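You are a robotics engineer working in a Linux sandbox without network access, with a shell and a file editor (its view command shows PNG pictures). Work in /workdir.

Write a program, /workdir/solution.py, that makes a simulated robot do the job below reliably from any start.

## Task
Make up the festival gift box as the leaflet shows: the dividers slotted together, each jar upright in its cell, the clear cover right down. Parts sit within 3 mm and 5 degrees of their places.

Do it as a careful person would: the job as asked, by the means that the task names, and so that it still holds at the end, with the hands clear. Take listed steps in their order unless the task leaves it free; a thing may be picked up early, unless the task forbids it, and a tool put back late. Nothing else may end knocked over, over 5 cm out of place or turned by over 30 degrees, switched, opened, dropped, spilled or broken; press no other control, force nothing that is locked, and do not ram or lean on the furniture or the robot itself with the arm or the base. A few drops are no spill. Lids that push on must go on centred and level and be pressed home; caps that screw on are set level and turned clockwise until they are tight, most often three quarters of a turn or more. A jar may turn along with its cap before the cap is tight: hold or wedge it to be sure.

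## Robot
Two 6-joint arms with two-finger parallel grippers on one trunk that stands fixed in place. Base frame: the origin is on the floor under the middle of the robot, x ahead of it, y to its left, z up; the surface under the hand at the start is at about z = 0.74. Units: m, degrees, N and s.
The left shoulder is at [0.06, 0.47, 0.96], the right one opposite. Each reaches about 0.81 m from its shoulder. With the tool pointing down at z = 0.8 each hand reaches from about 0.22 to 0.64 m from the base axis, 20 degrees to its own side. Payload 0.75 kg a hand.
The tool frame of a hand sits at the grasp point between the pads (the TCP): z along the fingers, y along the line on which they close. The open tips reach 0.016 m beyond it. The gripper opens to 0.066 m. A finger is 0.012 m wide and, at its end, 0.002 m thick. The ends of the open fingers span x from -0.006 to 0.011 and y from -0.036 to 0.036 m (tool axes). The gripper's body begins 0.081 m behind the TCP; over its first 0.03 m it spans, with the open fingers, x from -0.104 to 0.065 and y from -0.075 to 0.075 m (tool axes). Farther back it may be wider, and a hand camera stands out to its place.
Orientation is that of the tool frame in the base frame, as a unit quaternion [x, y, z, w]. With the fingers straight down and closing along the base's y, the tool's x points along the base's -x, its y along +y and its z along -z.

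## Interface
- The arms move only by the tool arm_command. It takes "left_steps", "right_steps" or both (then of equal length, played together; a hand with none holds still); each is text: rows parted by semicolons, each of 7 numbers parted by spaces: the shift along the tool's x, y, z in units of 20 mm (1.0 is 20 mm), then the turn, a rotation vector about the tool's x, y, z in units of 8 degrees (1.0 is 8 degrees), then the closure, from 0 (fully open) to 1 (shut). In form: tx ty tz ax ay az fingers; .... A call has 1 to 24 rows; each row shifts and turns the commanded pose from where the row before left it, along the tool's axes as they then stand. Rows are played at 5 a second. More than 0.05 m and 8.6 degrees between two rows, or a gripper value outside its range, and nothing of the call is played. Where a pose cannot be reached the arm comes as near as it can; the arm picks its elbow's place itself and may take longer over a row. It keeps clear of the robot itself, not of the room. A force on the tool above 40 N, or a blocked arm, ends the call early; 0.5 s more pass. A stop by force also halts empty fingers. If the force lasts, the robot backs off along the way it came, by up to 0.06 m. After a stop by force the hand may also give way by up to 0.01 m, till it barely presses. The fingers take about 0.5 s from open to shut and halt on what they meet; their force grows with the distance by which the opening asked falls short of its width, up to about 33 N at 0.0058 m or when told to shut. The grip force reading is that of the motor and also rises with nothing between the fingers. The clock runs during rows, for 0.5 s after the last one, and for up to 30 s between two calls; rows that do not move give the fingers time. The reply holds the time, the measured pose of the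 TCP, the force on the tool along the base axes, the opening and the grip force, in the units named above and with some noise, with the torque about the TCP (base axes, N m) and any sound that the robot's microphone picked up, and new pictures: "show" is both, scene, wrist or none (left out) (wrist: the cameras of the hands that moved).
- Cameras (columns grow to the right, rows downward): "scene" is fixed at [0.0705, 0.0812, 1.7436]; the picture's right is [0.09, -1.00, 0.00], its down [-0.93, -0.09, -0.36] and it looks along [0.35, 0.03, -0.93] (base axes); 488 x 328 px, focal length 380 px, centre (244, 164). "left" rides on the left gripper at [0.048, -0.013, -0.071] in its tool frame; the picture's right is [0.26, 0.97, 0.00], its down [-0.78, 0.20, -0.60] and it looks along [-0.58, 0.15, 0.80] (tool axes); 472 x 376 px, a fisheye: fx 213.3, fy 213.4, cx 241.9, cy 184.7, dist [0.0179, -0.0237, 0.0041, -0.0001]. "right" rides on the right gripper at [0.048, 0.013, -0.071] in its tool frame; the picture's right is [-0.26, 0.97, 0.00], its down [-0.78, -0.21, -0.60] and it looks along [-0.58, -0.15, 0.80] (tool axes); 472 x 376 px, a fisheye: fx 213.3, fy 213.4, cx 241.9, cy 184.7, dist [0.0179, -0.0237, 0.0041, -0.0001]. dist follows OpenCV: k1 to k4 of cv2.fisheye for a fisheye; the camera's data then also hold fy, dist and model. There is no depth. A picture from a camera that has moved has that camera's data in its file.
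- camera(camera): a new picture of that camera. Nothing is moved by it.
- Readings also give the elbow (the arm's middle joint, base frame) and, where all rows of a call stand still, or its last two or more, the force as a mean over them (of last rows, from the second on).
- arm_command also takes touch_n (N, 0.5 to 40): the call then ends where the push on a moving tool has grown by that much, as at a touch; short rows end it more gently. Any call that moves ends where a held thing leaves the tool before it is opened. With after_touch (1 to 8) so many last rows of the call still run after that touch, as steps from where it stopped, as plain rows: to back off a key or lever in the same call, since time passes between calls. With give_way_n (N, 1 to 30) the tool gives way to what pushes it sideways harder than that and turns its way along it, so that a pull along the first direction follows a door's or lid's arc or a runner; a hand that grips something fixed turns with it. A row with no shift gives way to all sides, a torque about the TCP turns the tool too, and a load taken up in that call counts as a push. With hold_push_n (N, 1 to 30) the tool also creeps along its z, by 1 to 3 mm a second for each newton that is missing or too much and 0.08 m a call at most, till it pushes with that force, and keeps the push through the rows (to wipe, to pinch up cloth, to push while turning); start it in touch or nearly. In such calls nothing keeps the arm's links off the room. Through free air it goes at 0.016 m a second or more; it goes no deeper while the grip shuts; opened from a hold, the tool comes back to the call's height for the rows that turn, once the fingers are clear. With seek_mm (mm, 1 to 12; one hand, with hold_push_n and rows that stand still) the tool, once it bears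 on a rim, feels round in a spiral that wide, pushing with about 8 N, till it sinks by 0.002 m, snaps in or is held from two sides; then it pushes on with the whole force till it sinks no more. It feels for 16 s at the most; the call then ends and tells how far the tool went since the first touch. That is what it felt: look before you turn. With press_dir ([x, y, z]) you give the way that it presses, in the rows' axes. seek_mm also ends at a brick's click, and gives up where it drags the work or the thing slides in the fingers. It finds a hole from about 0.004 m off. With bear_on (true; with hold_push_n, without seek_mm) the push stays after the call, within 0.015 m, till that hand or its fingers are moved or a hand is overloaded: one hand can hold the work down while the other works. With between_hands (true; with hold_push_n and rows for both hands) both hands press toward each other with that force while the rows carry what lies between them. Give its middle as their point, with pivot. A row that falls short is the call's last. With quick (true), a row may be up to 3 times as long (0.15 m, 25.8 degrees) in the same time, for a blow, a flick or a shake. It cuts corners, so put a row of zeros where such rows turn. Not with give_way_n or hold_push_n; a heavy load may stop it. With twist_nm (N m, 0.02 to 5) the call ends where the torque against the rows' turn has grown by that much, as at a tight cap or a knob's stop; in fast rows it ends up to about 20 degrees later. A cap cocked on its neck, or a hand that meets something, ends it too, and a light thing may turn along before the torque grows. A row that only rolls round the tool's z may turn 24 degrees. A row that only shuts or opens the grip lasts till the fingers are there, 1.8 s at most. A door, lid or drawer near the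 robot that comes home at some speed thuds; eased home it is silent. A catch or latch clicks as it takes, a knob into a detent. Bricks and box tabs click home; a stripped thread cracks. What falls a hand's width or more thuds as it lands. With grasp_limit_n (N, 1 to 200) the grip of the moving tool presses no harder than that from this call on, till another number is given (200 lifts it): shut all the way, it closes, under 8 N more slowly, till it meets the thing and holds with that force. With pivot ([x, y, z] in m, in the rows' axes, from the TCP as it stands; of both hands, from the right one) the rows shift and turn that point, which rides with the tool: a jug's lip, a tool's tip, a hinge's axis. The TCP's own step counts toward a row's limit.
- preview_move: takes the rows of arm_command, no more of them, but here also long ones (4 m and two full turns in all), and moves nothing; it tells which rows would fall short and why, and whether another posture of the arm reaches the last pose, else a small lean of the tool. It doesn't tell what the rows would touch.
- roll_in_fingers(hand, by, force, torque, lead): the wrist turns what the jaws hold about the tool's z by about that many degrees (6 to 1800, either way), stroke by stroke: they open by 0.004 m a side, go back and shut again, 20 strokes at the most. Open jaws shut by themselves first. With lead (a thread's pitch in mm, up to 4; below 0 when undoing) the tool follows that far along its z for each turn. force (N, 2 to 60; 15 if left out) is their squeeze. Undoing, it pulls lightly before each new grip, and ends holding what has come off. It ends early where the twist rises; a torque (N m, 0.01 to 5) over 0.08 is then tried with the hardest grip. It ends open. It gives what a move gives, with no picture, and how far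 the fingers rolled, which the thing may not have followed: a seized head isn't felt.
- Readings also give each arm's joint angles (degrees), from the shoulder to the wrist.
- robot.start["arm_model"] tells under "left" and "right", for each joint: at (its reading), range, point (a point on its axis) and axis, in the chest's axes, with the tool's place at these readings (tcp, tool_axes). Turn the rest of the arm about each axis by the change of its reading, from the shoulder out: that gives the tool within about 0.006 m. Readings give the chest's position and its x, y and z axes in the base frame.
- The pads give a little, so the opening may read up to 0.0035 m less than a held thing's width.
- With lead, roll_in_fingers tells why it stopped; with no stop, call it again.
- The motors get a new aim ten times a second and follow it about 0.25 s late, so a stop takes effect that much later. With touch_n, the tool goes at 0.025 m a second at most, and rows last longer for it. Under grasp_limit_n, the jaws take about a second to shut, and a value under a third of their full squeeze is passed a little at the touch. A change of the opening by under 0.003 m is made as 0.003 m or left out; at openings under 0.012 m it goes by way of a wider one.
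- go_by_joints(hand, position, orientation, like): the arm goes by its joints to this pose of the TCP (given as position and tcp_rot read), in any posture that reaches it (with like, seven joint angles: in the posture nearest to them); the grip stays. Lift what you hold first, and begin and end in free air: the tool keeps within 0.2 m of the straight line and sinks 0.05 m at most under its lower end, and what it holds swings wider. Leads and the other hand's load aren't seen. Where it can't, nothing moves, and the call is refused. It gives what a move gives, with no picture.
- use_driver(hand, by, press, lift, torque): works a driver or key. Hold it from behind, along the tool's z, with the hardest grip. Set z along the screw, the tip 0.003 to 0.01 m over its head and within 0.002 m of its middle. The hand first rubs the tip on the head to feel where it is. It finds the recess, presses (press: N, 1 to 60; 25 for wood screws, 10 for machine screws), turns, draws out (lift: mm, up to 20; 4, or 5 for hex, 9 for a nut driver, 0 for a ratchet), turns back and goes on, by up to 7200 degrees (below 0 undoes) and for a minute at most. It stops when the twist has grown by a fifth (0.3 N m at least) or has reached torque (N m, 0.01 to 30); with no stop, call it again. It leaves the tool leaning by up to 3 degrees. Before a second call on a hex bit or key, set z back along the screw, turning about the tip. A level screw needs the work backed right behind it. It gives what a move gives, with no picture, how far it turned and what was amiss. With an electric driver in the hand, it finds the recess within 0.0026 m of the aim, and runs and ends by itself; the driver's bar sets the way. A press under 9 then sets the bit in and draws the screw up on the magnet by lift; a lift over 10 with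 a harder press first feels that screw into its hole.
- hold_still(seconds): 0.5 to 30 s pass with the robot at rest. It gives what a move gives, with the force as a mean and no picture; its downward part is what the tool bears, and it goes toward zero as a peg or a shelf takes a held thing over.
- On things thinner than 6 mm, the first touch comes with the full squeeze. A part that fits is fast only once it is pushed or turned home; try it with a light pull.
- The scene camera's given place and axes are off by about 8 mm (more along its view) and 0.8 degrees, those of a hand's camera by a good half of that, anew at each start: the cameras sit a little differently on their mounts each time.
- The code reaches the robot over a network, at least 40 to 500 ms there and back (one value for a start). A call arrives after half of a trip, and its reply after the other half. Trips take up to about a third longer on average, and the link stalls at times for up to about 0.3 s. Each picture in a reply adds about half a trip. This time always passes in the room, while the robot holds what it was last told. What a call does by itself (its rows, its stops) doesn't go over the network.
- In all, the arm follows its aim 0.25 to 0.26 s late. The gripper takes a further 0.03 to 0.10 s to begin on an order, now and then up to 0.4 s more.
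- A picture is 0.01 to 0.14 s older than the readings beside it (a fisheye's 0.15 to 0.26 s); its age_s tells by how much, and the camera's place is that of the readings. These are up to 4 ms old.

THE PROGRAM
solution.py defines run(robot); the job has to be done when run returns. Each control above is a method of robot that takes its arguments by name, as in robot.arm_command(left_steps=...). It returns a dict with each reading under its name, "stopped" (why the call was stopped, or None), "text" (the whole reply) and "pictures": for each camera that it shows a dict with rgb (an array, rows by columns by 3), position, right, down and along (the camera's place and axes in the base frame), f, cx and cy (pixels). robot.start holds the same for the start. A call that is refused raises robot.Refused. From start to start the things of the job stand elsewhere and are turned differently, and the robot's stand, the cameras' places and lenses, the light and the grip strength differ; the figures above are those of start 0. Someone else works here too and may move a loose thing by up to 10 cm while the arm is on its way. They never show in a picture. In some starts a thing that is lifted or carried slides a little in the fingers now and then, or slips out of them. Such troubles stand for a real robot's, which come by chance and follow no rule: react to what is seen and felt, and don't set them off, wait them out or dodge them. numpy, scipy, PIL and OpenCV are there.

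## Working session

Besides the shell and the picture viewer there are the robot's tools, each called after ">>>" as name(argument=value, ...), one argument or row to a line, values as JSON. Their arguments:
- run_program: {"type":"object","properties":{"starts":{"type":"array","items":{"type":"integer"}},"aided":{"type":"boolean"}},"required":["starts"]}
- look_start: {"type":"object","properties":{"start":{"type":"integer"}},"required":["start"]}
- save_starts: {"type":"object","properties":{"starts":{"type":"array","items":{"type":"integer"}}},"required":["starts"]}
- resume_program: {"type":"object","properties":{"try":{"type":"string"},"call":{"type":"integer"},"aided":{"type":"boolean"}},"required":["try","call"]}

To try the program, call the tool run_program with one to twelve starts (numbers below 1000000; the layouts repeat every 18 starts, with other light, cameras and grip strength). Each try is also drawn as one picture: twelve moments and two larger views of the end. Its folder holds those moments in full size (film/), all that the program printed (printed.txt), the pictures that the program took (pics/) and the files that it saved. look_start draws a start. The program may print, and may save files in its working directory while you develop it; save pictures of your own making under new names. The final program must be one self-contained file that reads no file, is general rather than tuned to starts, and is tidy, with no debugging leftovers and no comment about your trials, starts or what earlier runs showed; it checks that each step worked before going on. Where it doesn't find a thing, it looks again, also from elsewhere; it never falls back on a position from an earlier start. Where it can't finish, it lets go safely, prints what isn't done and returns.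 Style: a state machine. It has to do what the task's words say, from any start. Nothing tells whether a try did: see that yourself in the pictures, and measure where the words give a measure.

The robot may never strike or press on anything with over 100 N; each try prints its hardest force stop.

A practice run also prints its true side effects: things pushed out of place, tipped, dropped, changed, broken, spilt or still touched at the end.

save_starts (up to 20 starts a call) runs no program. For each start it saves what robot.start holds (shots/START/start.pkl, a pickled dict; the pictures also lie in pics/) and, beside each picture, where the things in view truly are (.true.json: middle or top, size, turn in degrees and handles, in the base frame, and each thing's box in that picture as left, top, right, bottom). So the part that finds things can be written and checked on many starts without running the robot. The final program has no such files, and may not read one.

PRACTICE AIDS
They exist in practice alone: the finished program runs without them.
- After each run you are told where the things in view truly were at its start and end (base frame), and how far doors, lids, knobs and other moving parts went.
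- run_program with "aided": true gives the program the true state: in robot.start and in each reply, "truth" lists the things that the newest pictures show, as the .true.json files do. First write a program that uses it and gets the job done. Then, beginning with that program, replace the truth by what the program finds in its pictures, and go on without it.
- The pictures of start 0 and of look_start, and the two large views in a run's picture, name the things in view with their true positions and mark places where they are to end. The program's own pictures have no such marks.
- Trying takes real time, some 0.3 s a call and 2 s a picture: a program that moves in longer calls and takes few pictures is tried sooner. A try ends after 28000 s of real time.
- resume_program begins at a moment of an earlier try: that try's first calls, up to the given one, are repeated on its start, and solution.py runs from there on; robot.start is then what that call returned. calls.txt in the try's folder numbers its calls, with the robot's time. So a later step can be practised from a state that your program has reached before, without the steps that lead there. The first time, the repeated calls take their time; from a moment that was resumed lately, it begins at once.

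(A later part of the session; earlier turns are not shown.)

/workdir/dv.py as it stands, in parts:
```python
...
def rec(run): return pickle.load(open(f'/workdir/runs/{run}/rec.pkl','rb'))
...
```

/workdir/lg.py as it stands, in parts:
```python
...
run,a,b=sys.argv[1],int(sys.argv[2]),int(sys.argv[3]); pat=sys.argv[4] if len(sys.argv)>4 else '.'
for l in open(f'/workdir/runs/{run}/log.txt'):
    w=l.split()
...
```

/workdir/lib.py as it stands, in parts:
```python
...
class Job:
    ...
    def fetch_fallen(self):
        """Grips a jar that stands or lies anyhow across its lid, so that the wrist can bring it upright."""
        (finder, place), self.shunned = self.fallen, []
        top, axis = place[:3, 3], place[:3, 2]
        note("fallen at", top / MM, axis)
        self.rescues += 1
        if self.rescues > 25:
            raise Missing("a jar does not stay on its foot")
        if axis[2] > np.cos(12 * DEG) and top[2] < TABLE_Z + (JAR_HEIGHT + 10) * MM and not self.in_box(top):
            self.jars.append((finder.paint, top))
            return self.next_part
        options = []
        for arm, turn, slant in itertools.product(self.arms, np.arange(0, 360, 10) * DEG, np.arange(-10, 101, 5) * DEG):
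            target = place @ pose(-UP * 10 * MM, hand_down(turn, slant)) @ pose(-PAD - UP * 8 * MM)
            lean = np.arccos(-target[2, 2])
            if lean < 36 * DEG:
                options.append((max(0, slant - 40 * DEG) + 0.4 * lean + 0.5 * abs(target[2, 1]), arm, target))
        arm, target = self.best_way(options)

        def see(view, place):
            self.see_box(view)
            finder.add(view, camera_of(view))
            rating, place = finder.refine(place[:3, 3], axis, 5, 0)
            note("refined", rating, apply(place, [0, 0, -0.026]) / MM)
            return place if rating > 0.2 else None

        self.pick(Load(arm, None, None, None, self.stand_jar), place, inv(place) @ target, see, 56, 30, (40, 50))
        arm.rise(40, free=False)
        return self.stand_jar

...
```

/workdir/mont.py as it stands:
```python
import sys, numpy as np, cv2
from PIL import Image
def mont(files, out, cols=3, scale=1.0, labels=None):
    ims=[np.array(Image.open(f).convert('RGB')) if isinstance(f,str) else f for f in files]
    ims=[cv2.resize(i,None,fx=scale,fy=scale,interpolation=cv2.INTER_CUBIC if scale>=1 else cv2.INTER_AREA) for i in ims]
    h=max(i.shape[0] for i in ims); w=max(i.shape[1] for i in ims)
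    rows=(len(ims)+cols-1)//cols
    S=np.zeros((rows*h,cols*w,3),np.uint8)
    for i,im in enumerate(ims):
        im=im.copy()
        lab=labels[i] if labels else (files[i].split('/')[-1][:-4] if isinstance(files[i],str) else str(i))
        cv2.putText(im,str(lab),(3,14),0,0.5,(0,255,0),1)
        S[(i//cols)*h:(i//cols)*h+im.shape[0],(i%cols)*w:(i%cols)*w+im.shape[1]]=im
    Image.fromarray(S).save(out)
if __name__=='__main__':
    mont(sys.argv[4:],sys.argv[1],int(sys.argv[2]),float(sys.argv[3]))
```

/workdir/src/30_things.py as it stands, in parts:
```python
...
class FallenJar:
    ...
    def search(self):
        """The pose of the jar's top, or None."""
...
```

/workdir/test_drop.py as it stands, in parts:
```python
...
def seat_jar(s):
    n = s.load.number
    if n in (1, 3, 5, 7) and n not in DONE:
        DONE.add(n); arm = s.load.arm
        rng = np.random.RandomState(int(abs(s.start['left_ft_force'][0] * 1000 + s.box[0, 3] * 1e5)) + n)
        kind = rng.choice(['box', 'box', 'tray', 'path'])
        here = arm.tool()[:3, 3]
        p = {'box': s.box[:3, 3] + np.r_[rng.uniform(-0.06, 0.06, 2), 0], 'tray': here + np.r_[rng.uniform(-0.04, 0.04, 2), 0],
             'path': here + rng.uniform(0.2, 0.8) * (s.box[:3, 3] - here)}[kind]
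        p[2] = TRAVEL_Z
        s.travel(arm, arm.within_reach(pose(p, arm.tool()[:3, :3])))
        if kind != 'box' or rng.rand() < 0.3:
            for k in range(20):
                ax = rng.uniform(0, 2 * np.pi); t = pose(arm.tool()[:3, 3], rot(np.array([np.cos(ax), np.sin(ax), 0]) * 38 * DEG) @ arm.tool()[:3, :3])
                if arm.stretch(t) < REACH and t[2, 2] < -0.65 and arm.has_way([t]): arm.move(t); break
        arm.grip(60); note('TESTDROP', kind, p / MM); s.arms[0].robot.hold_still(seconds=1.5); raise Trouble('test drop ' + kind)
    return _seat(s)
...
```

>>> run_program(
  starts=[1,204,4,5,7,8,9,10,11,12,13,14],
  aided=true,
)

```text
start 1: the program ran to its end; ended at 1557 s after 781 calls; force stops 0; side effects: none; picture: runs/027_start1/film.png
truly, at the start (base frame, m): gift box middle [0.469, 0.044, 0.757], turned -90.0 degrees; card divider middle [0.285, -0.179, 0.764], turned -103.0 degrees; card divider middle [0.319, -0.186, 0.764], turned -103.0 degrees; card divider middle [0.353, -0.194, 0.764], turned -103.0 degrees; card divider middle [0.387, -0.202, 0.764], turned -103.0 degrees; aloo sev jar middle [0.421, 0.275, 0.77], turned -115.0 degrees; ratlami sev jar middle [0.489, 0.344, 0.77], turned -78.0 degrees; aloo sev jar middle [0.353, 0.343, 0.77], turned -91.0 degrees; ratlami sev jar middle [0.353, 0.207, 0.77], turned -104.0 degrees; gathiya jar middle [0.489, 0.208, 0.77], turned -67.0 degrees; ratlami sev jar middle [0.489, 0.276, 0.77], turned -80.0 degrees; aloo sev jar middle [0.353, 0.275, 0.77], turned -93.0 degrees; ratlami sev jar middle [0.421, 0.207, 0.77], turned -106.0 degrees; aloo sev jar middle [0.421, 0.343, 0.77], turned -69.0 degrees; clear cover middle [0.502, -0.228, 0.789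], turned -103.0 degrees; jar tray middle [0.421, 0.275, 0.746], turned -90.0 degrees
truly, at the end (base frame, m): gift box middle [0.349, 0.033, 0.757], turned -84.0 degrees; card divider middle [0.346, 0.059, 0.759], turned -174.0 degrees; card divider middle [0.352, 0.006, 0.759], turned -174.0 degrees; card divider middle [0.323, 0.03, 0.759], turned -84.0 degrees; card divider middle [0.376, 0.036, 0.759], turned -84.0 degrees; aloo sev jar middle [0.407, -0.013, 0.771], turned 44.0 degrees; ratlami sev jar middle [0.344, 0.086, 0.771], turned -80.0 degrees; aloo sev jar middle [0.29, 0.081, 0.771], turned -86.0 degrees; ratlami sev jar middle [0.355, -0.02, 0.771], turned -79.0 degrees; gathiya jar middle [0.348, 0.033, 0.771], turned -64.0 degrees; ratlami sev jar middle [0.295, 0.028, 0.771], turned 108.0 degrees; aloo sev jar middle [0.301, -0.025, 0.771], turned -90.0 degrees; ratlami sev jar middle [0.402, 0.038, 0.771], turned -109.0 degrees; aloo sev jar middle [0.395, 0.091, 0.771], turned 175.0 degrees; clear cover middle [0.35, 0.034, 0.784], turned -84.0 degrees; jar tray middle [0.421, 0.275, 0.746], turned -90.0 degrees
Setback: the divider has slid out of its groove
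Setback: test drop tray
Setback: the left arm was stopped: stopped in row 7 (left hand): the held thing left the tool; the commanded pose is now the measured one
Setback: test drop box
Setback: test drop tray
Setback: test drop box
The gift box is made up.
real 1975 cpu 188

start 204: the program ran to its end; ended at 1419 s after 713 calls; force stops 0; side effects: none; picture: runs/027_start204/film.png
truly, at the start (base frame, m): gift box middle [0.498, 0.037, 0.757], turned -17.0 degrees; card divider middle [0.284, -0.245, 0.764], turned -89.0 degrees; card divider middle [0.319, -0.245, 0.764], turned -89.0 degrees; card divider middle [0.354, -0.245, 0.764], turned -89.0 degrees; card divider middle [0.389, -0.244, 0.764], turned -89.0 degrees; aloo sev jar middle [0.426, 0.3, 0.77], turned -115.0 degrees; ratlami sev jar middle [0.494, 0.368, 0.77], turned -78.0 degrees; aloo sev jar middle [0.358, 0.368, 0.77], turned -91.0 degrees; ratlami sev jar middle [0.358, 0.232, 0.77], turned -104.0 degrees; gathiya jar middle [0.494, 0.232, 0.77], turned -67.0 degrees; ratlami sev jar middle [0.494, 0.3, 0.77], turned -80.0 degrees; aloo sev jar middle [0.358, 0.3, 0.77], turned -93.0 degrees; ratlami sev jar middle [0.426, 0.232, 0.77], turned -106.0 degrees; aloo sev jar middle [0.426, 0.368, 0.77], turned -69.0 degrees; clear cover middle [0.507, -0.243, 0.789], turned -89.0 degrees; jar tray middle [0.426, 0.3, 0.746], turned -90.0 degrees
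truly, at the end (base frame, m): gift box middle [0.364, 0.05, 0.757], turned 5.0 degrees; card divider middle [0.362, 0.077, 0.759], turned -175.0 degrees; card divider middle [0.366, 0.024, 0.759], turned -175.0 degrees; card divider middle [0.338, 0.048, 0.759], turned -85.0 degrees; card divider middle [0.39, 0.053, 0.759], turned -85.0 degrees; aloo sev jar middle [0.421, 0.002, 0.771], turned -74.0 degrees; ratlami sev jar middle [0.359, 0.103, 0.771], turned -75.0 degrees; aloo sev jar middle [0.358, 0.368, 0.77], turned -91.0 degrees; ratlami sev jar middle [0.415, 0.056, 0.771], turned -143.0 degrees; gathiya jar middle [0.364, 0.05, 0.771], turned -68.0 degrees; ratlami sev jar middle [0.31, 0.042, 0.771], turned 43.0 degrees; aloo sev jar middle [0.316, -0.007, 0.771], turned -94.0 degrees; ratlami sev jar middle [0.368, -0.003, 0.771], turned -104.0 degrees; aloo sev jar middle [0.312, 0.094, 0.788], turned 146.0 degrees; clear cover middle [0.508, -0.242, 0.789], turned -89.0 degrees; jar tray middle [0.426, 0.3, 0.746], turned -90.0 degrees
Setback: test drop tray
Setback: test drop box
Setback: test drop tray
Setback: test drop box
Setback: cannot find a jar with a blue lid
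Setback: cannot find a jar with a blue lid
Setback: cannot find a jar with a blue lid
Not done: the blue jar is not in its place in cell (1, 1); the blue jar is not in its place in cell (-1, 1); the cover is not right down
real 1790 cpu 226

start 4: the program ran to its end; ended at 1108 s after 593 calls; force stops 0; side effects: none; picture: runs/027_start4/film.png
truly, at the start (base frame, m): gift box middle [0.474, 0.037, 0.757], turned -169.0 degrees; card divider middle [0.281, -0.219, 0.764], turned -91.0 degrees; card divider middle [0.316, -0.22, 0.764], turned -91.0 degrees; card divider middle [0.351, -0.221, 0.764], turned -91.0 degrees; card divider middle [0.386, -0.222, 0.764], turned -91.0 degrees; aloo sev jar middle [0.382, 0.282, 0.77], turned -117.0 degrees; ratlami sev jar middle [0.452, 0.347, 0.77], turned -80.0 degrees; aloo sev jar middle [0.316, 0.352, 0.77], turned -93.0 degrees; ratlami sev jar middle [0.311, 0.217, 0.77], turned -106.0 degrees; gathiya jar middle [0.447, 0.211, 0.77], turned -69.0 degrees; ratlami sev jar middle [0.45, 0.279, 0.77], turned -82.0 degrees; aloo sev jar middle [0.314, 0.284, 0.77], turned -95.0 degrees; ratlami sev jar middle [0.379, 0.214, 0.77], turned -108.0 degrees; aloo sev jar middle [0.384, 0.35, 0.77], turned -71.0 degrees; clear cover middle [0.504, -0.225, 0.789], turned -91.0 degrees; jar tray middle [0.382, 0.282, 0.746], turned -92.0 degrees
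truly, at the end (base frame, m): gift box middle [0.354, 0.028, 0.757], turned -178.0 degrees; card divider middle [0.353, 0.054, 0.759], turned -178.0 degrees; card divider middle [0.355, 0.001, 0.759], turned -178.0 degrees; card divider middle [0.327, 0.027, 0.759], turned -88.0 degrees; card divider middle [0.381, 0.029, 0.759], turned -88.0 degrees; aloo sev jar middle [0.409, -0.023, 0.771], turned -123.0 degrees; ratlami sev jar middle [0.352, 0.081, 0.771], turned -76.0 degrees; aloo sev jar middle [0.298, 0.08, 0.771], turned -92.0 degrees; ratlami sev jar middle [0.408, 0.031, 0.771], turned -104.0 degrees; gathiya jar middle [0.354, 0.029, 0.771], turned -69.0 degrees; ratlami sev jar middle [0.302, 0.026, 0.771], turned -73.0 degrees; aloo sev jar middle [0.303, -0.027, 0.771], turned -92.0 degrees; ratlami sev jar middle [0.356, -0.025, 0.771], turned 156.0 degrees; aloo sev jar middle [0.405, 0.084, 0.771], turned -173.0 degrees; clear cover middle [0.353, 0.028, 0.784], turned -88.0 degrees; jar tray middle [0.382, 0.282, 0.746], turned -92.0 degrees
Setback: the divider has slid out of its groove
Setback: test drop box
Setback: test drop path
Setback: test drop path
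Setback: test drop box
The gift box is made up.
real 1438 cpu 117

start 5: the program ran to its end; ended at 1539 s after 745 calls; force stops 0; side effects: none; picture: runs/027_start5/film.png
truly, at the start (base frame, m): gift box middle [0.544, 0.041, 0.757], turned -20.0 degrees; card divider middle [0.33, -0.202, 0.764], turned -90.0 degrees; card divider middle [0.365, -0.202, 0.764], turned -90.0 degrees; card divider middle [0.4, -0.202, 0.764], turned -90.0 degrees; card divider middle [0.435, -0.203, 0.764], turned -90.0 degrees; aloo sev jar middle [0.452, 0.296, 0.77], turned -118.0 degrees; ratlami sev jar middle [0.524, 0.36, 0.77], turned -81.0 degrees; aloo sev jar middle [0.388, 0.368, 0.77], turned -94.0 degrees; ratlami sev jar middle [0.366, 0.241, 0.77], turned -7.0 degrees; gathiya jar middle [0.516, 0.224, 0.77], turned -70.0 degrees; ratlami sev jar middle [0.52, 0.292, 0.77], turned -83.0 degrees; aloo sev jar middle [0.384, 0.3, 0.77], turned -96.0 degrees; ratlami sev jar middle [0.448, 0.228, 0.77], turned -109.0 degrees; aloo sev jar middle [0.456, 0.364, 0.77], turned -72.0 degrees; clear cover middle [0.571, -0.201, 0.789], turned -176.0 degrees; jar tray middle [0.452, 0.296, 0.746], turned -93.0 degrees
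truly, at the end (base frame, m): gift box middle [0.413, 0.035, 0.757], turned 8.0 degrees; card divider middle [0.409, 0.061, 0.759], turned -172.0 degrees; card divider middle [0.416, 0.009, 0.759], turned -172.0 degrees; card divider middle [0.386, 0.032, 0.759], turned -82.0 degrees; card divider middle [0.439, 0.039, 0.759], turned -82.0 degrees; aloo sev jar middle [0.504, -0.08, 0.767], turned 174.0 degrees; ratlami sev jar middle [0.406, 0.088, 0.771], turned -86.0 degrees; aloo sev jar middle [0.388, 0.368, 0.77], turned -94.0 degrees; ratlami sev jar middle [0.42, -0.016, 0.771], turned 2.0 degrees; gathiya jar middle [0.412, 0.034, 0.771], turned -70.0 degrees; ratlami sev jar middle [0.36, 0.029, 0.771], turned -168.0 degrees; aloo sev jar middle [0.472, -0.009, 0.771], turned -64.0 degrees; ratlami sev jar middle [0.465, 0.042, 0.771], turned -7.0 degrees; aloo sev jar middle [0.456, 0.364, 0.77], turned -72.0 degrees; clear cover middle [0.571, -0.205, 0.789], turned -174.0 degrees; jar tray middle [0.452, 0.296, 0.746], turned -93.0 degrees
Setback: test drop box
Setback: test drop box
Setback: a thing is not where it was
Setback: test drop box
Setback: a thing is not where it was
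Setback: cannot find a jar with a blue lid
Setback: cannot find a jar with a blue lid
Setback: cannot find a jar with a blue lid
Not done: the blue jar is not in its place in cell (-1, -1); the blue jar is not in its place in cell (1, 1); the blue jar is not in its place in cell (-1, 1); the cover is not right down
real 1931 cpu 271

start 7: the program ran to its end; ended at 1016 s after 471 calls; force stops 0; side effects: none; picture: runs/027_start7/film.png
truly, at the start (base frame, m): gift box middle [0.461, 0.075, 0.757], turned -86.0 degrees; card divider middle [0.263, -0.179, 0.764], turned -86.0 degrees; card divider middle [0.298, -0.176, 0.764], turned -86.0 degrees; card divider middle [0.333, -0.174, 0.764], turned -86.0 degrees; card divider middle [0.368, -0.172, 0.764], turned -86.0 degrees; aloo sev jar middle [0.402, 0.327, 0.77], turned -113.0 degrees; ratlami sev jar middle [0.467, 0.397, 0.77], turned -76.0 degrees; aloo sev jar middle [0.331, 0.392, 0.77], turned -89.0 degrees; ratlami sev jar middle [0.337, 0.256, 0.77], turned -102.0 degrees; gathiya jar middle [0.473, 0.261, 0.77], turned -65.0 degrees; ratlami sev jar middle [0.47, 0.329, 0.77], turned -78.0 degrees; aloo sev jar middle [0.334, 0.324, 0.77], turned -91.0 degrees; ratlami sev jar middle [0.405, 0.259, 0.77], turned -104.0 degrees; aloo sev jar middle [0.399, 0.394, 0.77], turned -67.0 degrees; clear cover middle [0.493, -0.25, 0.789], turned 87.0 degrees; jar tray middle [0.402, 0.327, 0.746], turned -88.0 degrees
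truly, at the end (base frame, m): gift box middle [0.343, 0.043, 0.757], turned -82.0 degrees; card divider middle [0.34, 0.069, 0.759], turned -172.0 degrees; card divider middle [0.347, 0.017, 0.759], turned -172.0 degrees; card divider middle [0.317, 0.039, 0.759], turned -82.0 degrees; card divider middle [0.37, 0.047, 0.759], turned -82.0 degrees; aloo sev jar middle [0.402, 0.331, 0.77], turned -110.0 degrees; ratlami sev jar middle [0.486, 0.423, 0.77], turned -74.0 degrees; aloo sev jar middle [0.335, 0.397, 0.77], turned -87.0 degrees; ratlami sev jar middle [0.447, 0.342, 0.77], turned 26.0 degrees; gathiya jar middle [0.343, 0.04, 0.771], turned -127.0 degrees; ratlami sev jar middle [0.471, 0.381, 0.766], turned -115.0 degrees; aloo sev jar middle [0.339, 0.329, 0.77], turned -90.0 degrees; ratlami sev jar middle [0.411, 0.265, 0.77], turned -102.0 degrees; aloo sev jar middle [0.402, 0.401, 0.77], turned -65.0 degrees; clear cover middle [0.493, -0.25, 0.789], turned 87.0 degrees; jar tray middle [0.407, 0.333, 0.746], turned -86.0 degrees
Setback: the left arm was stopped: stopped in row 8 (left hand): the held thing left the tool; the commanded pose is now the measured one
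Setback: test drop path
Setback: the left arm falls short
Setback: the left arm falls short
Setback: the left arm falls short
Setback: the left arm falls short
Setback: cannot find a jar with a orange lid
Setback: cannot find a jar with a orange lid
Not done: the orange jar is not in its place in cell (0, -1); the orange jar is not in its place in cell (1, 0); the orange jar is not in its place in cell (-1, 0); the orange jar is not in its place in cell (0, 1); the blue jar is not in its place in cell (1, -1); the blue jar is not in its place in cell (-1, -1); the blue jar is not in its place in cell (1, 1); the blue jar is not in its place in cell (-1, 1); the cover is not right down
real 1374 cpu 193

start 8: the program ran to its end; ended at 1446 s after 575 calls; force stops 0; side effects: none; picture: runs/027_start8/film.png
truly, at the start (base frame, m): gift box middle [0.488, 0.042, 0.757], turned 26.0 degrees; card divider middle [0.283, -0.218, 0.764], turned -89.0 degrees; card divider middle [0.318, -0.217, 0.764], turned -89.0 degrees; card divider middle [0.353, -0.216, 0.764], turned -89.0 degrees; card divider middle [0.388, -0.215, 0.764], turned -89.0 degrees; aloo sev jar middle [0.426, 0.3, 0.77], turned -115.0 degrees; ratlami sev jar middle [0.494, 0.368, 0.77], turned -78.0 degrees; aloo sev jar middle [0.358, 0.368, 0.77], turned -91.0 degrees; ratlami sev jar middle [0.35, 0.232, 0.77], turned -134.0 degrees; gathiya jar middle [0.494, 0.232, 0.77], turned -67.0 degrees; ratlami sev jar middle [0.494, 0.3, 0.77], turned -80.0 degrees; aloo sev jar middle [0.358, 0.3, 0.77], turned -93.0 degrees; ratlami sev jar middle [0.426, 0.232, 0.77], turned -106.0 degrees; aloo sev jar middle [0.426, 0.368, 0.77], turned -69.0 degrees; clear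 cover middle [0.506, -0.212, 0.789], turned -89.0 degrees; jar tray middle [0.426, 0.3, 0.746], turned -90.0 degrees
truly, at the end (base frame, m): gift box middle [0.367, 0.045, 0.757], turned 7.0 degrees; card divider middle [0.363, 0.071, 0.759], turned -172.0 degrees; card divider middle [0.37, 0.018, 0.759], turned -173.0 degrees; card divider middle [0.34, 0.041, 0.759], turned -83.0 degrees; card divider middle [0.393, 0.048, 0.759], turned -83.0 degrees; aloo sev jar middle [0.426, 0.3, 0.77], turned -115.0 degrees; ratlami sev jar middle [0.494, 0.368, 0.77], turned -78.0 degrees; aloo sev jar middle [0.358, 0.368, 0.77], turned -91.0 degrees; ratlami sev jar middle [0.42, 0.051, 0.771], turned -59.0 degrees; gathiya jar middle [0.367, 0.045, 0.771], turned -67.0 degrees; ratlami sev jar middle [0.368, -0.104, 0.772], turned 144.0 degrees; aloo sev jar middle [0.358, 0.3, 0.77], turned -93.0 degrees; ratlami sev jar middle [0.373, -0.011, 0.771], turned -101.0 degrees; aloo sev jar middle [0.426, 0.368, 0.77], turned -69.0 degrees; clear cover middle [0.511, -0.211, 0.789], turned -88.0 degrees; jar tray middle [0.426, 0.3, 0.746], turned -90.0 degrees
Setback: test drop box
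Setback: test drop box
Setback: cannot find a jar with a orange lid
Setback: cannot find a jar with a orange lid
Setback: cannot find a jar with a orange lid
Not done: the orange jar is not in its place in cell (-1, 0); the orange jar is not in its place in cell (0, 1); the blue jar is not in its place in cell (1, -1); the blue jar is not in its place in cell (-1, -1); the blue jar is not in its place in cell (1, 1); the blue jar is not in its place in cell (-1, 1); the cover is not right down
real 1768 cpu 225

start 9: the program ran to its end; ended at 1490 s after 735 calls; force stops 0; side effects: none; picture: runs/027_start9/film.png
truly, at the start (base frame, m): gift box middle [0.533, 0.061, 0.757], turned -85.0 degrees; card divider middle [0.336, -0.229, 0.764], turned -81.0 degrees; card divider middle [0.37, -0.224, 0.764], turned -81.0 degrees; card divider middle [0.405, -0.218, 0.764], turned -81.0 degrees; card divider middle [0.44, -0.213, 0.764], turned -81.0 degrees; aloo sev jar middle [0.438, 0.299, 0.77], turned -109.0 degrees; ratlami sev jar middle [0.499, 0.374, 0.77], turned -72.0 degrees; aloo sev jar middle [0.363, 0.36, 0.77], turned -85.0 degrees; ratlami sev jar middle [0.378, 0.225, 0.77], turned -98.0 degrees; gathiya jar middle [0.513, 0.239, 0.77], turned -61.0 degrees; ratlami sev jar middle [0.506, 0.306, 0.77], turned -74.0 degrees; aloo sev jar middle [0.37, 0.292, 0.77], turned -87.0 degrees; ratlami sev jar middle [0.445, 0.232, 0.77], turned -100.0 degrees; aloo sev jar middle [0.431, 0.367, 0.77], turned -63.0 degrees; clear cover middle [0.556, -0.195, 0.789], turned -81.0 degrees; divider board middle [0.484, -0.206, 0.749], turned -81.0 degrees
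truly, at the end (base frame, m): gift box middle [0.419, 0.037, 0.757], turned -81.0 degrees; card divider middle [0.414, 0.063, 0.759], turned -171.0 degrees; card divider middle [0.423, 0.011, 0.759], turned -171.0 degrees; card divider middle [0.392, 0.033, 0.759], turned -81.0 degrees; card divider middle [0.445, 0.041, 0.759], turned -81.0 degrees; aloo sev jar middle [0.479, -0.004, 0.771], turned 176.0 degrees; ratlami sev jar middle [0.366, 0.029, 0.771], turned -84.0 degrees; aloo sev jar middle [0.358, 0.081, 0.771], turned -81.0 degrees; ratlami sev jar middle [0.409, 0.089, 0.771], turned -42.0 degrees; gathiya jar middle [0.419, 0.038, 0.771], turned -70.0 degrees; ratlami sev jar middle [0.471, 0.046, 0.771], turned -80.0 degrees; aloo sev jar middle [0.375, -0.024, 0.771], turned -92.0 degrees; ratlami sev jar middle [0.427, -0.015, 0.771], turned -104.0 degrees; aloo sev jar middle [0.462, 0.099, 0.771], turned -54.0 degrees; clear cover middle [0.418, 0.036, 0.784], turned -81.0 degrees; jar tray middle [0.438, 0.3, 0.746], turned -84.0 degrees
Setback: a thing is not where it was
Setback: test drop tray
Setback: test drop box
Setback: test drop path
Setback: test drop path
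Setback: the left arm falls short
Setback: the left arm falls short
The gift box is made up.
real 1923 cpu 177

start 10: the program ran to its end; ended at 1017 s after 446 calls; force stops 0; side effects: none; picture: runs/027_start10/film.png
truly, at the start (base frame, m): gift box middle [0.47, 0.041, 0.757], turned -81.0 degrees; card divider middle [0.278, -0.239, 0.764], turned -96.0 degrees; card divider middle [0.312, -0.243, 0.764], turned -96.0 degrees; card divider middle [0.347, -0.246, 0.764], turned -96.0 degrees; card divider middle [0.382, -0.25, 0.764], turned -96.0 degrees; aloo sev jar middle [0.386, 0.286, 0.77], turned -112.0 degrees; ratlami sev jar middle [0.45, 0.357, 0.77], turned -75.0 degrees; aloo sev jar middle [0.314, 0.35, 0.77], turned -88.0 degrees; ratlami sev jar middle [0.321, 0.214, 0.77], turned -101.0 degrees; gathiya jar middle [0.457, 0.221, 0.77], turned -64.0 degrees; ratlami sev jar middle [0.454, 0.289, 0.77], turned -77.0 degrees; aloo sev jar middle [0.318, 0.282, 0.77], turned -90.0 degrees; ratlami sev jar middle [0.389, 0.218, 0.77], turned -103.0 degrees; aloo sev jar middle [0.382, 0.353, 0.77], turned -66.0 degrees; clear cover middle [0.516, -0.245, 0.789], turned 77.0 degrees; jar tray middle [0.386, 0.286, 0.746], turned -87.0 degrees
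truly, at the end (base frame, m): gift box middle [0.339, 0.036, 0.757], turned -88.0 degrees; card divider middle [0.338, 0.063, 0.759], turned -178.0 degrees; card divider middle [0.34, 0.01, 0.759], turned -178.0 degrees; card divider middle [0.312, 0.035, 0.759], turned -88.0 degrees; card divider middle [0.366, 0.037, 0.759], turned -88.0 degrees; aloo sev jar middle [0.386, 0.286, 0.77], turned -112.0 degrees; ratlami sev jar middle [0.45, 0.357, 0.77], turned -75.0 degrees; aloo sev jar middle [0.314, 0.35, 0.77], turned -88.0 degrees; ratlami sev jar middle [0.289, 0.036, 0.788], turned -92.0 degrees; gathiya jar middle [0.342, 0.036, 0.771], turned -62.0 degrees; ratlami sev jar middle [0.454, 0.289, 0.77], turned -77.0 degrees; aloo sev jar middle [0.318, 0.282, 0.77], turned -90.0 degrees; ratlami sev jar middle [0.389, 0.218, 0.77], turned -103.0 degrees; aloo sev jar middle [0.382, 0.353, 0.77], turned -66.0 degrees; clear cover middle [0.515, -0.246, 0.789], turned 77.0 degrees; jar tray middle [0.386, 0.286, 0.746], turned -87.0 degrees
Setback: the divider has slid out of its groove
Setback: test drop box
Setback: cannot find a jar with a orange lid
Setback: cannot find a jar with a orange lid
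Setback: cannot find a jar with a orange lid
Not done: the orange jar is not in its place in cell (0, -1); the orange jar is not in its place in cell (1, 0); the orange jar is not in its place in cell (-1, 0); the orange jar is not in its place in cell (0, 1); the blue jar is not in its place in cell (1, -1); the blue jar is not in its place in cell (-1, -1); the blue jar is not in its place in cell (1, 1); the blue jar is not in its place in cell (-1, 1); the cover is not right down
real 1325 cpu 202

start 11: the program ran to its end; ended at 1357 s after 581 calls; force stops 0; side effects: none; picture: runs/027_start11/film.png
truly, at the start (base frame, m): gift box middle [0.538, 0.042, 0.757], turned -92.0 degrees; card divider middle [0.327, -0.183, 0.764], turned -98.0 degrees; card divider middle [0.362, -0.188, 0.764], turned -98.0 degrees; card divider middle [0.397, -0.193, 0.764], turned -98.0 degrees; card divider middle [0.431, -0.198, 0.764], turned -98.0 degrees; aloo sev jar middle [0.444, 0.299, 0.77], turned -112.0 degrees; ratlami sev jar middle [0.508, 0.371, 0.77], turned -75.0 degrees; aloo sev jar middle [0.372, 0.364, 0.77], turned -88.0 degrees; ratlami sev jar middle [0.379, 0.228, 0.77], turned -101.0 degrees; gathiya jar middle [0.515, 0.235, 0.77], turned -64.0 degrees; ratlami sev jar middle [0.512, 0.303, 0.77], turned -77.0 degrees; aloo sev jar middle [0.376, 0.296, 0.77], turned -90.0 degrees; ratlami sev jar middle [0.447, 0.231, 0.77], turned -103.0 degrees; aloo sev jar middle [0.44, 0.367, 0.77], turned -66.0 degrees; clear cover middle [0.569, -0.27, 0.788], turned -16.0 degrees; jar tray middle [0.444, 0.299, 0.746], turned -87.0 degrees
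truly, at the end (base frame, m): gift box middle [0.386, 0.045, 0.757], turned -81.0 degrees; card divider middle [0.381, 0.071, 0.759], turned -171.0 degrees; card divider middle [0.39, 0.018, 0.759], turned -171.0 degrees; card divider middle [0.359, 0.04, 0.759], turned -81.0 degrees; card divider middle [0.412, 0.049, 0.759], turned -81.0 degrees; aloo sev jar middle [0.444, 0.299, 0.77], turned -112.0 degrees; ratlami sev jar middle [0.508, 0.371, 0.77], turned -75.0 degrees; aloo sev jar middle [0.372, 0.364, 0.77], turned -88.0 degrees; ratlami sev jar middle [0.439, 0.056, 0.771], turned -114.0 degrees; gathiya jar middle [0.388, 0.045, 0.771], turned -62.0 degrees; ratlami sev jar middle [0.448, 0.002, 0.782], turned 33.0 degrees; aloo sev jar middle [0.376, 0.296, 0.77], turned -90.0 degrees; ratlami sev jar middle [0.39, -0.007, 0.771], turned -102.0 degrees; aloo sev jar middle [0.44, 0.367, 0.77], turned -66.0 degrees; clear cover middle [0.572, -0.277, 0.788], turned -14.0 degrees; jar tray middle [0.444, 0.299, 0.746], turned -87.0 degrees
Setback: the divider has slid out of its groove
Setback: test drop path
Setback: a thing is not where it was
Setback: test drop box
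Setback: a thing is not where it was
Setback: the right arm's joints cannot go there
Setback: the grip missed
Setback: the right arm's joints cannot go there
Setback: the right arm falls short
Setback: the right arm's joints cannot go there
Setback: the right arm's joints cannot go there
Setback: a thing is not where it was
Setback: the right arm's joints cannot go there
Not done: the orange jar is not in its place in cell (-1, 0); the orange jar is not in its place in cell (0, 1); the blue jar is not in its place in cell (1, -1); the blue jar is not in its place in cell (-1, -1); the blue jar is not in its place in cell (1, 1); the blue jar is not in its place in cell (-1, 1); the cover is not right down
real 1755 cpu 200

start 12: the program ran to its end; ended at 1133 s after 451 calls; force stops 0; side effects: none; picture: runs/027_start12/film.png
truly, at the start (base frame, m): gift box middle [0.485, 0.099, 0.757], turned -81.0 degrees; card divider middle [0.264, -0.159, 0.764], turned -96.0 degrees; card divider middle [0.299, -0.163, 0.764], turned -96.0 degrees; card divider middle [0.334, -0.167, 0.764], turned -96.0 degrees; card divider middle [0.369, -0.171, 0.764], turned -96.0 degrees; aloo sev jar middle [0.426, 0.35, 0.77], turned -115.0 degrees; ratlami sev jar middle [0.494, 0.418, 0.77], turned -78.0 degrees; aloo sev jar middle [0.358, 0.418, 0.77], turned -91.0 degrees; ratlami sev jar middle [0.358, 0.282, 0.77], turned -104.0 degrees; gathiya jar middle [0.494, 0.282, 0.77], turned -67.0 degrees; ratlami sev jar middle [0.494, 0.35, 0.77], turned -80.0 degrees; aloo sev jar middle [0.358, 0.35, 0.77], turned -93.0 degrees; ratlami sev jar middle [0.426, 0.282, 0.77], turned -106.0 degrees; aloo sev jar middle [0.426, 0.418, 0.77],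 turned -69.0 degrees; clear cover middle [0.48, -0.268, 0.789], turned -3.0 degrees; jar tray middle [0.426, 0.35, 0.746], turned -90.0 degrees
truly, at the end (base frame, m): gift box middle [0.398, 0.065, 0.757], turned -95.0 degrees; card divider middle [0.4, 0.091, 0.759], turned -5.0 degrees; card divider middle [0.395, 0.038, 0.759], turned 175.0 degrees; card divider middle [0.371, 0.067, 0.759], turned -95.0 degrees; card divider middle [0.424, 0.062, 0.759], turned -95.0 degrees; aloo sev jar middle [0.426, 0.35, 0.77], turned -115.0 degrees; ratlami sev jar middle [0.494, 0.418, 0.77], turned -78.0 degrees; aloo sev jar middle [0.358, 0.418, 0.77], turned -91.0 degrees; ratlami sev jar middle [0.356, 0.285, 0.77], turned -105.0 degrees; gathiya jar middle [0.398, 0.065, 0.771], turned -64.0 degrees; ratlami sev jar middle [0.494, 0.35, 0.77], turned -80.0 degrees; aloo sev jar middle [0.358, 0.35, 0.77], turned -93.0 degrees; ratlami sev jar middle [0.378, 0.181, 0.769], turned 109.0 degrees; aloo sev jar middle [0.426, 0.418, 0.77], turned -69.0 degrees; clear cover middle [0.484, -0.269, 0.789], turned -3.0 degrees; jar tray middle [0.426, 0.35, 0.746], turned -90.0 degrees
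Setback: the divider has slid out of its groove
Setback: test drop tray
Setback: cannot find a jar with a orange lid
Setback: cannot find a jar with a orange lid
Setback: cannot find a jar with a orange lid
Not done: the orange jar is not in its place in cell (0, -1); the orange jar is not in its place in cell (1, 0); the orange jar is not in its place in cell (-1, 0); the orange jar is not in its place in cell (0, 1); the blue jar is not in its place in cell (1, -1); the blue jar is not in its place in cell (-1, -1); the blue jar is not in its place in cell (1, 1); the blue jar is not in its place in cell (-1, 1); the cover is not right down
real 1484 cpu 216

start 13: the program ran to its end; ended at 1800 s after 796 calls; force stops 0; side effects: none; picture: runs/027_start13/film.png
truly, at the start (base frame, m): gift box middle [0.456, 0.04, 0.757], turned -90.0 degrees; card divider middle [0.283, -0.182, 0.764], turned -92.0 degrees; card divider middle [0.318, -0.183, 0.764], turned -92.0 degrees; card divider middle [0.353, -0.184, 0.764], turned -92.0 degrees; card divider middle [0.388, -0.185, 0.764], turned -92.0 degrees; aloo sev jar middle [0.424, 0.279, 0.77], turned -114.0 degrees; ratlami sev jar middle [0.491, 0.347, 0.77], turned -77.0 degrees; aloo sev jar middle [0.355, 0.346, 0.77], turned -90.0 degrees; ratlami sev jar middle [0.356, 0.21, 0.77], turned -103.0 degrees; gathiya jar middle [0.492, 0.211, 0.77], turned -66.0 degrees; ratlami sev jar middle [0.492, 0.279, 0.77], turned -79.0 degrees; aloo sev jar middle [0.356, 0.278, 0.77], turned -92.0 degrees; ratlami sev jar middle [0.424, 0.211, 0.77], turned -105.0 degrees; aloo sev jar middle [0.423, 0.347, 0.77], turned -68.0 degrees; clear cover middle [0.506, -0.189, 0.789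], turned -92.0 degrees; jar tray middle [0.424, 0.279, 0.746], turned -89.0 degrees
truly, at the end (base frame, m): gift box middle [0.349, 0.021, 0.757], turned -89.0 degrees; card divider middle [0.348, 0.048, 0.759], turned -179.0 degrees; card divider middle [0.349, -0.005, 0.759], turned -179.0 degrees; card divider middle [0.322, 0.021, 0.759], turned -89.0 degrees; card divider middle [0.375, 0.021, 0.759], turned -90.0 degrees; aloo sev jar middle [0.401, -0.032, 0.771], turned 24.0 degrees; ratlami sev jar middle [0.347, 0.074, 0.771], turned -77.0 degrees; ratlami sev jar middle [0.4, 0.022, 0.771], turned -148.0 degrees; gathiya jar middle [0.351, 0.019, 0.771], turned -73.0 degrees; ratlami sev jar middle [0.294, 0.022, 0.771], turned 42.0 degrees; aloo sev jar middle [0.295, -0.032, 0.771], turned -94.0 degrees; ratlami sev jar middle [0.348, -0.031, 0.771], turned -101.0 degrees; aloo sev jar middle [0.455, 0.335, 0.77], turned -112.0 degrees; clear cover middle [0.507, -0.189, 0.789], turned -91.0 degrees; jar tray middle [0.424, 0.279, 0.746], turned -89.0 degrees; divider board middle [0.432, -0.187, 0.749], turned -92.0 degrees
Setback: test drop box
Setback: test drop box
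Setback: test drop box
Setback: the right arm was stopped: right hand out of reach, approached as far as the arm can
Setback: test drop path
Setback: cannot find a jar with a blue lid
Setback: cannot find a jar with a blue lid
Setback: cannot find a jar with a blue lid
Not done: the blue jar is not in its place in cell (1, 1); the blue jar is not in its place in cell (-1, 1); the cover is not right down
real 2191 cpu 263

start 14: the program ran to its end; ended at 1627 s after 804 calls; force stops 0; side effects: none; picture: runs/027_start14/film.png
truly, at the start (base frame, m): gift box middle [0.493, 0.009, 0.757], turned -91.0 degrees; card divider middle [0.268, -0.236, 0.764], turned -86.0 degrees; card divider middle [0.302, -0.233, 0.764], turned -86.0 degrees; card divider middle [0.337, -0.231, 0.764], turned -86.0 degrees; card divider middle [0.372, -0.228, 0.764], turned -86.0 degrees; aloo sev jar middle [0.402, 0.293, 0.77], turned -115.0 degrees; ratlami sev jar middle [0.471, 0.361, 0.77], turned -78.0 degrees; aloo sev jar middle [0.335, 0.361, 0.77], turned -91.0 degrees; ratlami sev jar middle [0.334, 0.225, 0.77], turned -104.0 degrees; gathiya jar middle [0.469, 0.213, 0.77], turned -82.0 degrees; ratlami sev jar middle [0.47, 0.293, 0.77], turned -80.0 degrees; aloo sev jar middle [0.334, 0.293, 0.77], turned -93.0 degrees; ratlami sev jar middle [0.402, 0.225, 0.77], turned -106.0 degrees; aloo sev jar middle [0.403, 0.361, 0.77], turned -69.0 degrees; clear cover middle [0.54, -0.306, 0.787], turned 88.0 degrees; jar tray middle [0.402, 0.293, 0.746], turned -90.0 degrees
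truly, at the end (base frame, m): gift box middle [0.328, 0.041, 0.757], turned -88.0 degrees; card divider middle [0.328, 0.068, 0.759], turned -178.0 degrees; card divider middle [0.329, 0.015, 0.759], turned -178.0 degrees; card divider middle [0.302, 0.041, 0.759], turned -88.0 degrees; card divider middle [0.355, 0.042, 0.759], turned -88.0 degrees; aloo sev jar middle [0.382, -0.011, 0.771], turned -141.0 degrees; ratlami sev jar middle [0.327, 0.094, 0.771], turned -77.0 degrees; aloo sev jar middle [0.335, 0.361, 0.77], turned -91.0 degrees; ratlami sev jar middle [0.382, 0.044, 0.771], turned -84.0 degrees; gathiya jar middle [0.327, 0.043, 0.771], turned -83.0 degrees; ratlami sev jar middle [0.275, 0.039, 0.771], turned 30.0 degrees; aloo sev jar middle [0.276, -0.013, 0.771], turned -96.0 degrees; ratlami sev jar middle [0.329, -0.011, 0.771], turned -107.0 degrees; clear cover middle [0.54, -0.306, 0.787], turned 88.0 degrees; jar tray middle [0.403, 0.293, 0.746], turned -90.0 degrees; divider board middle [0.417, -0.225, 0.749], turned -86.0 degrees
Setback: the divider has slid out of its groove
Setback: the divider does not enter its groove
Setback: test drop tray
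Setback: test drop tray
Setback: a thing is not where it was
Setback: test drop path
Setback: test drop tray
Setback: cannot find a jar with a blue lid
Setback: cannot find a jar with a blue lid
Setback: cannot find a jar with a blue lid
Not done: the blue jar is not in its place in cell (1, 1); the blue jar is not in its place in cell (-1, 1); the cover is not right down
real 2064 cpu 247
```

```bash
cd /workdir && cat > fl.py <<'EOF'
import sys,re
from dv import *
for st in sys.argv[2:]:
    run=f'{sys.argv[1]}_start{st}'; L=open(f'runs/{run}/log.txt').read().split('\n')
    k=max(i for i,l in enumerate(L) if 'TESTDROP' in l); print('==',run); n=0
    for l in L[k:]:
        if re.search('TESTDROP|fallen|refined| stand |TROUBLE| grip |SHORT',l) and 'state' not in l and 'fallen at' not in l:
            n+=1
            if n<14: print('  ',re.sub(' +',' ',l)[:130])
    R=rec(run); T={}
    for r in R[-400:]:
        for t in r['truth'] or []:
            if 'jar' in t['name'] and t['tilt']>3: T[t['name'][:4]]=(r['call'],t['centre'],t['tilt'])
    print('   truth',T)
EOF
python3 fl.py 027 204 5 7 8 10 11 12 13 14
```

```text
== 027_start204
   537 946 TESTDROP box [357.93 23.64 875. ]
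   538 948 TROUBLE test drop box
   555 988 fallen blue [0. 0. 0.] [128.3 179.22 801.36] [ 0.41 -0.58 -0.71]
   562 1007 fallen blue [0. 0. 0.] [129.89 183.29 790.41] [ 0.26 -0.83 -0.5 ]
   569 1027 fallen blue [0.05 0.04 0.02] [328.76 85.67 775. ] [-0.76 0.53 0.37]
   576 1047 fallen blue [ 0. -0. 0.] [331.99 82.03 779.07] [-0.13 -0.99 0.04]
   583 1066 fallen blue [0.17 0. 0. ] [317.67 91.42 793.11] [-0.31 0.39 -0.87]
   591 1091 fallen blue [ 0. -0.01 -0.02] [400.54 5.08 776.28] [ 0.63 0.74 -0.25]
   598 1110 fallen blue [0. 0. 0.] [ 154.59 -541.28 795.76] [-0.48 -0.36 -0.8 ]
   598 1110 TROUBLE cannot find a jar with a blue lid
   611 1141 fallen blue [0.07 0.07 0.07] [301.28 134.74 818.69] [-0.12 0.73 -0.67]
   618 1160 fallen blue [0. 0. 0.] [165.52 195.63 794.2 ] [-0.1 -0.72 -0.69]
   625 1179 fallen blue [0.05 0.03 0.03] [328.3 83.55 774.95] [-0.8 0.53 0.28]
   truth {'aloo': (710, [0.312, 0.094, 0.788], 149)}
== 027_start5
   452 769 TESTDROP box [448.08 -24.71 875. ]
   453 771 TROUBLE test drop box
   470 812 fallen blue [ 0.86 -0.07 0. ] [502.79 -78.85 768.31] [-0.04 -0.98 0.2 ]
   477 832 fallen blue [0.29 0. 0. ] [503.05 -79.24 767.47] [-0.06 -0.97 0.21]
   485 857 fallen blue [-0.44 0. 0. ] [ 136.76 -226.09 792.25] [ 0.42 -0.16 -0.89]
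   492 877 fallen blue [0. 0. 0.] [ 144.44 -459.43 779.26] [ 0.49 -0.83 -0.28]
   499 897 fallen blue [0. 0. 0.] [ 131.5 -532.31 771.15] [0.91 0.05 0.4 ]
   506 916 fallen blue [0.55 0. 0. ] [506.28 -84.84 767.48] [-0.19 -0.91 0.35]
   514 941 fallen blue [0.32 0. 0. ] [503.43 -78.81 767.85] [-0.06 -0.98 0.19]
   521 960 fallen blue [-1. -0.92 0. ] [ 156.55 -533.92 797.32] [-0.3 -0.55 -0.78]
   530 978 grip 43.4
   553 1016 TROUBLE a thing is not where it was
   566 1045 fallen blue [-0.18 0. 0. ] [ 176.63 -564.12 789.83] [-0.9 0.06 -0.44]
   truth {'aloo': (742, [0.504, -0.08, 0.767], 76)}
== 027_start7
   271 479 TESTDROP path [346.83 86.36 875. ]
   272 481 TROUBLE test drop path
   289 526 fallen orange [0.79 0.79 0.79] [335.59 91.48 787.1 ] [ 0.09 -0.48 0.87]
   292 532 refined 0.88 [336.1 92.34 788.03]
   294 535 refined 0.87 [336. 92.72 788.85]
   296 538 refined 0.85 [336.3 92.9 788.89]
   297 541 grip 43.0
   299 544 stand [ 468.1 329.3 794.9 -128.9] 29.98 29.98
   302 556 TROUBLE the left arm falls short
   304 558 stand [ 468.1 329.3 794.9 -128.9] 29.98 29.98
   306 563 TROUBLE the left arm falls short
   308 566 stand [ 468.1 329.3 794.9 -128.9] 29.98 29.98
   310 570 TROUBLE the left arm falls short
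   truth {'ratl': (468, [0.471, 0.381, 0.766], 90)}
== 027_start8
   349 715 TESTDROP box [406.28 47.79 875. ]
   350 718 TROUBLE test drop box
   367 766 fallen orange [ 0.45 0.46 -0.7 ] [ 366.03 -104.95 783.82] [-0.01 0.72 -0.7 ]
   375 794 fallen orange [ 0. 0.01 -0.07] [343.44 11.71 779.45] [ 0.97 -0.19 0.14]
   383 822 fallen orange [ 0.58 -0.07 0.58] [ 367.63 -106.22 782.21] [-0.01 0.74 -0.67]
   391 850 fallen orange [0.01 0.02 0.03] [338.53 68.81 764.77] [ 0.93 -0.35 -0.06]
   398 873 fallen orange [0. 0.03 0.03] [400.75 -48.27 781.83] [ 0.26 0.51 -0.82]
   405 896 fallen orange [ 0. -0.11 0.02] [323.02 114.09 778.17] [ 0.04 0.62 -0.78]
   413 923 fallen orange [ 0.1 0.11 -0.31] [393.83 -70.4 813.29] [-0.45 -0.61 -0.66]
   421 950 fallen orange [-0.01 0. 0. ] [349.75 -4.3 804.54] [ 0.91 0.23 -0.35]
   428 973 fallen orange [ 0.01 0.14 -0.24] [341.56 -49.64 793.13] [-0.02 -0.38 -0.93]
   428 973 TROUBLE cannot find a jar with a orange lid
   441 1010 fallen orange [0.44 0.43 0.29] [373.28 105.26 772.59] [ 0.02 0.39 -0.92]
   truth {'ratl': (572, [0.368, -0.104, 0.772], 117)}
== 027_start10
   235 402 TESTDROP box [300.83 26.32 875. ]
   236 404 TROUBLE test drop box
   253 448 fallen orange [-0.05 0. 0. ] [130.1 196.53 791.72] [-0.15 0.27 -0.95]
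   260 468 fallen orange [-0.08 0. 0. ] [144.14 185.46 789.52] [-0.33 -0.7 -0.63]
   267 490 fallen orange [0.43 0.44 0.01] [354.98 93.73 771.73] [ 0.05 0.26 -0.96]
   274 511 fallen orange [-0.04 0. 0. ] [168.75 264.12 795.27] [ 0.24 -0.79 -0.57]
   281 534 fallen orange [ 0.14 0. -0. ] [292.63 113.17 780.72] [-0.05 0.34 -0.94]
   288 553 fallen orange [0.05 0.05 0. ] [303.5 46.6 792.16] [ 0.96 -0.25 -0.15]
   296 578 fallen orange [-0.02 0.03 0. ] [309.52 11.55 799.72] [ 0.59 0.49 -0.64]
   303 598 fallen orange [0.11 0. 0. ] [373.87 -63.93 807.87] [ 0.08 -0.08 -0.99]
   303 598 TROUBLE cannot find a jar with a orange lid
   316 631 fallen orange [0.13 0.48 0.48] [343.55 98.1 772.1 ] [ 0.05 0.44 -0.9 ]
   323 652 fallen orange [-0.01 0. 0. ] [123.34 240.31 792.34] [-0.12 -0.46 -0.88]
   truth {'ratl': (443, [0.289, 0.036, 0.788], 151)}
== 027_start11
   382 778 TESTDROP box [448.16 -0.62 875. ]
   383 781 TROUBLE test drop box
   400 830 fallen orange [-0.27 -0.03 -0.01] [ 857.89 -216.72 786.75] [ 0.8 -0.5 -0.32]
   407 854 fallen orange [-0.06 -0. 0.01] [436.82 11.05 797.5 ] [-0.5 -0.16 -0.85]
   414 876 fallen orange [-0.01 -0.01 -0.01] [342.39 92.81 802.11] [-0.89 -0.39 -0.24]
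   421 899 fallen orange [ 0. -0.01 0.16] [351.02 107.63 777.52] [-0.04 0.52 -0.85]
   428 924 fallen orange [-0.01 -0.01 -0.02] [ 830.88 -118.07 777.56] [ 0.8 -0.48 -0.35]
   436 951 fallen orange [ 0.55 -0.03 -0.74] [454.73 -2.44 787.63] [ 0.14 -0.74 -0.66]
   440 964 refined 0.68 [455.94 -1.75 787.34]
   442 967 refined 0.79 [456.29 -1.66 787.32]
   448 980 refined 0.81 [456.88 -0.97 787.49]
   448 980 TROUBLE a thing is not where it was
   462 1024 fallen orange [0.8 0.01 0.03] [454.63 -1.08 785.09] [ 0.13 -0.79 -0.59]
   truth {'ratl': (576, [0.448, 0.002, 0.782], 127)}
== 027_start12
   245 468 TESTDROP tray [406.34 238.87 875. ]
   246 470 TROUBLE test drop tray
   263 519 fallen orange [-0.01 0. -0.41] [364.76 82.13 776.58] [ 0.9 -0.42 -0.11]
   270 541 fallen orange [0.02 0. 0. ] [393.69 51.82 769.61] [0.97 0.13 0.22]
   277 565 fallen orange [ 0.27 0.28 -0.02] [441.47 118.25 773.73] [ 0.22 0.24 -0.95]
   284 588 fallen orange [-0.06 -0.22 -0.06] [441.51 76.02 772.86] [ 0.2 -0.95 -0.26]
   291 609 fallen orange [0.04 0. 0. ] [394.81 56.31 771.47] [1. 0.01 0.1 ]
   299 636 fallen orange [0.01 0.01 0.02] [370.33 42.24 774.01] [ 0.93 0.19 -0.33]
   306 658 fallen orange [0.39 0.38 0.34] [429.56 -3.64 772.91] [-0.04 -0.37 -0.93]
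   313 680 fallen orange [0.04 0.02 0. ] [378.19 39.19 773.72] [0.74 0.59 0.33]
   313 680 fallen blue [0.03 0.05 0.05] [432.1 463.17 767.68] [ 0.04 -0.97 0.25]
   313 680 TROUBLE cannot find a jar with a orange lid
   326 720 fallen orange [0.35 0.06 0.07] [384.34 175.94 769.75] [-0.01 -0.21 -0.98]
   truth {'ratl': (448, [0.378, 0.181, 0.769], 173)}
== 027_start13
   606 1210 TESTDROP path [405.22 269.27 875. ]
   607 1212 TROUBLE test drop path
   624 1257 fallen blue [0. 0. 0.] [ 156.55 -533.92 797.32] [-0.3 -0.55 -0.78]
   631 1279 fallen blue [0.19 0.1 0.03] [455.96 338.72 770.09] [-0.03 -0.04 -1. ]
   638 1302 fallen blue [0. 0. 0.] [ 144.41 -534.11 793.33] [ 0.01 -0.74 -0.67]
   645 1323 fallen blue [0. 0. 0.] [ 156.55 -533.92 797.32] [-0.3 -0.55 -0.78]
   652 1345 fallen blue [0.22 0.15 0. ] [456.69 339.3 769.38] [-0.03 -0.01 -1. ]
   660 1371 fallen blue [0.24 0.24 0.01] [455.06 337.79 768.65] [-0.05 -0.05 -1. ]
   667 1393 fallen blue [0.09 0. 0.06] [448.87 318.14 770.56] [-0.02 -0.2 -0.98]
   667 1393 TROUBLE cannot find a jar with a blue lid
   680 1429 fallen blue [0.48 0. 0. ] [457.53 335.2 769.39] [-0.06 -0. -1. ]
   687 1451 fallen blue [0. 0. 0.] [ 156.55 -533.92 797.32] [-0.3 -0.55 -0.78]
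   694 1474 fallen blue [0.18 0.13 0.1 ] [457.07 340.13 769.07] [-0.02 0.01 -1. ]
   truth {'aloo': (793, [0.455, 0.335, 0.77], 180)}
== 027_start14
   628 1143 TESTDROP tray [446.54 324.69 875. ]
   629 1145 TROUBLE test drop tray
   646 1186 fallen blue [0. 0. 0.] [ 146.78 -571.27 789.56] [ 0.02 0.16 -0.99]
   653 1206 fallen blue [0. 0. 0.] [132.63 207.01 790.63] [-0.06 -0.84 -0.54]
   660 1226 fallen blue [0. 0. 0.] [ 194.5 -548.8 787.9] [-0.81 -0.22 -0.54]
   667 1246 fallen blue [0. 0. 0.] [ 130.37 -576.41 787.7 ] [ 0.58 0.07 -0.81]
   674 1265 fallen blue [0.03 0.02 0. ] [380.47 442.88 783.53] [-0.17 -0.21 -0.96]
   682 1288 fallen blue [-0.53 -0.21 0. ] [280.42 9.7 782.61] [ 0.66 -0.46 0.59]
   689 1307 fallen blue [-0. -0.01 -0. ] [383.66 342.74 794.53] [-0.82 0.47 -0.32]
   689 1307 TROUBLE cannot find a jar with a blue lid
   702 1339 fallen blue [0. 0. 0.] [ 149.18 -539.54 796.6 ] [-0.24 -0.47 -0.85]
   709 1358 fallen blue [0.01 0. 0. ] [367.6 440.83 785.32] [-0.21 -0.14 -0.97]
   716 1378 fallen blue [0. 0. 0.] [ 187.8 -562.26 788.74] [-0.74 0.2 -0.64]
   truth {'aloo': (543, [0.436, 0.156, 0.762], 90)}
```

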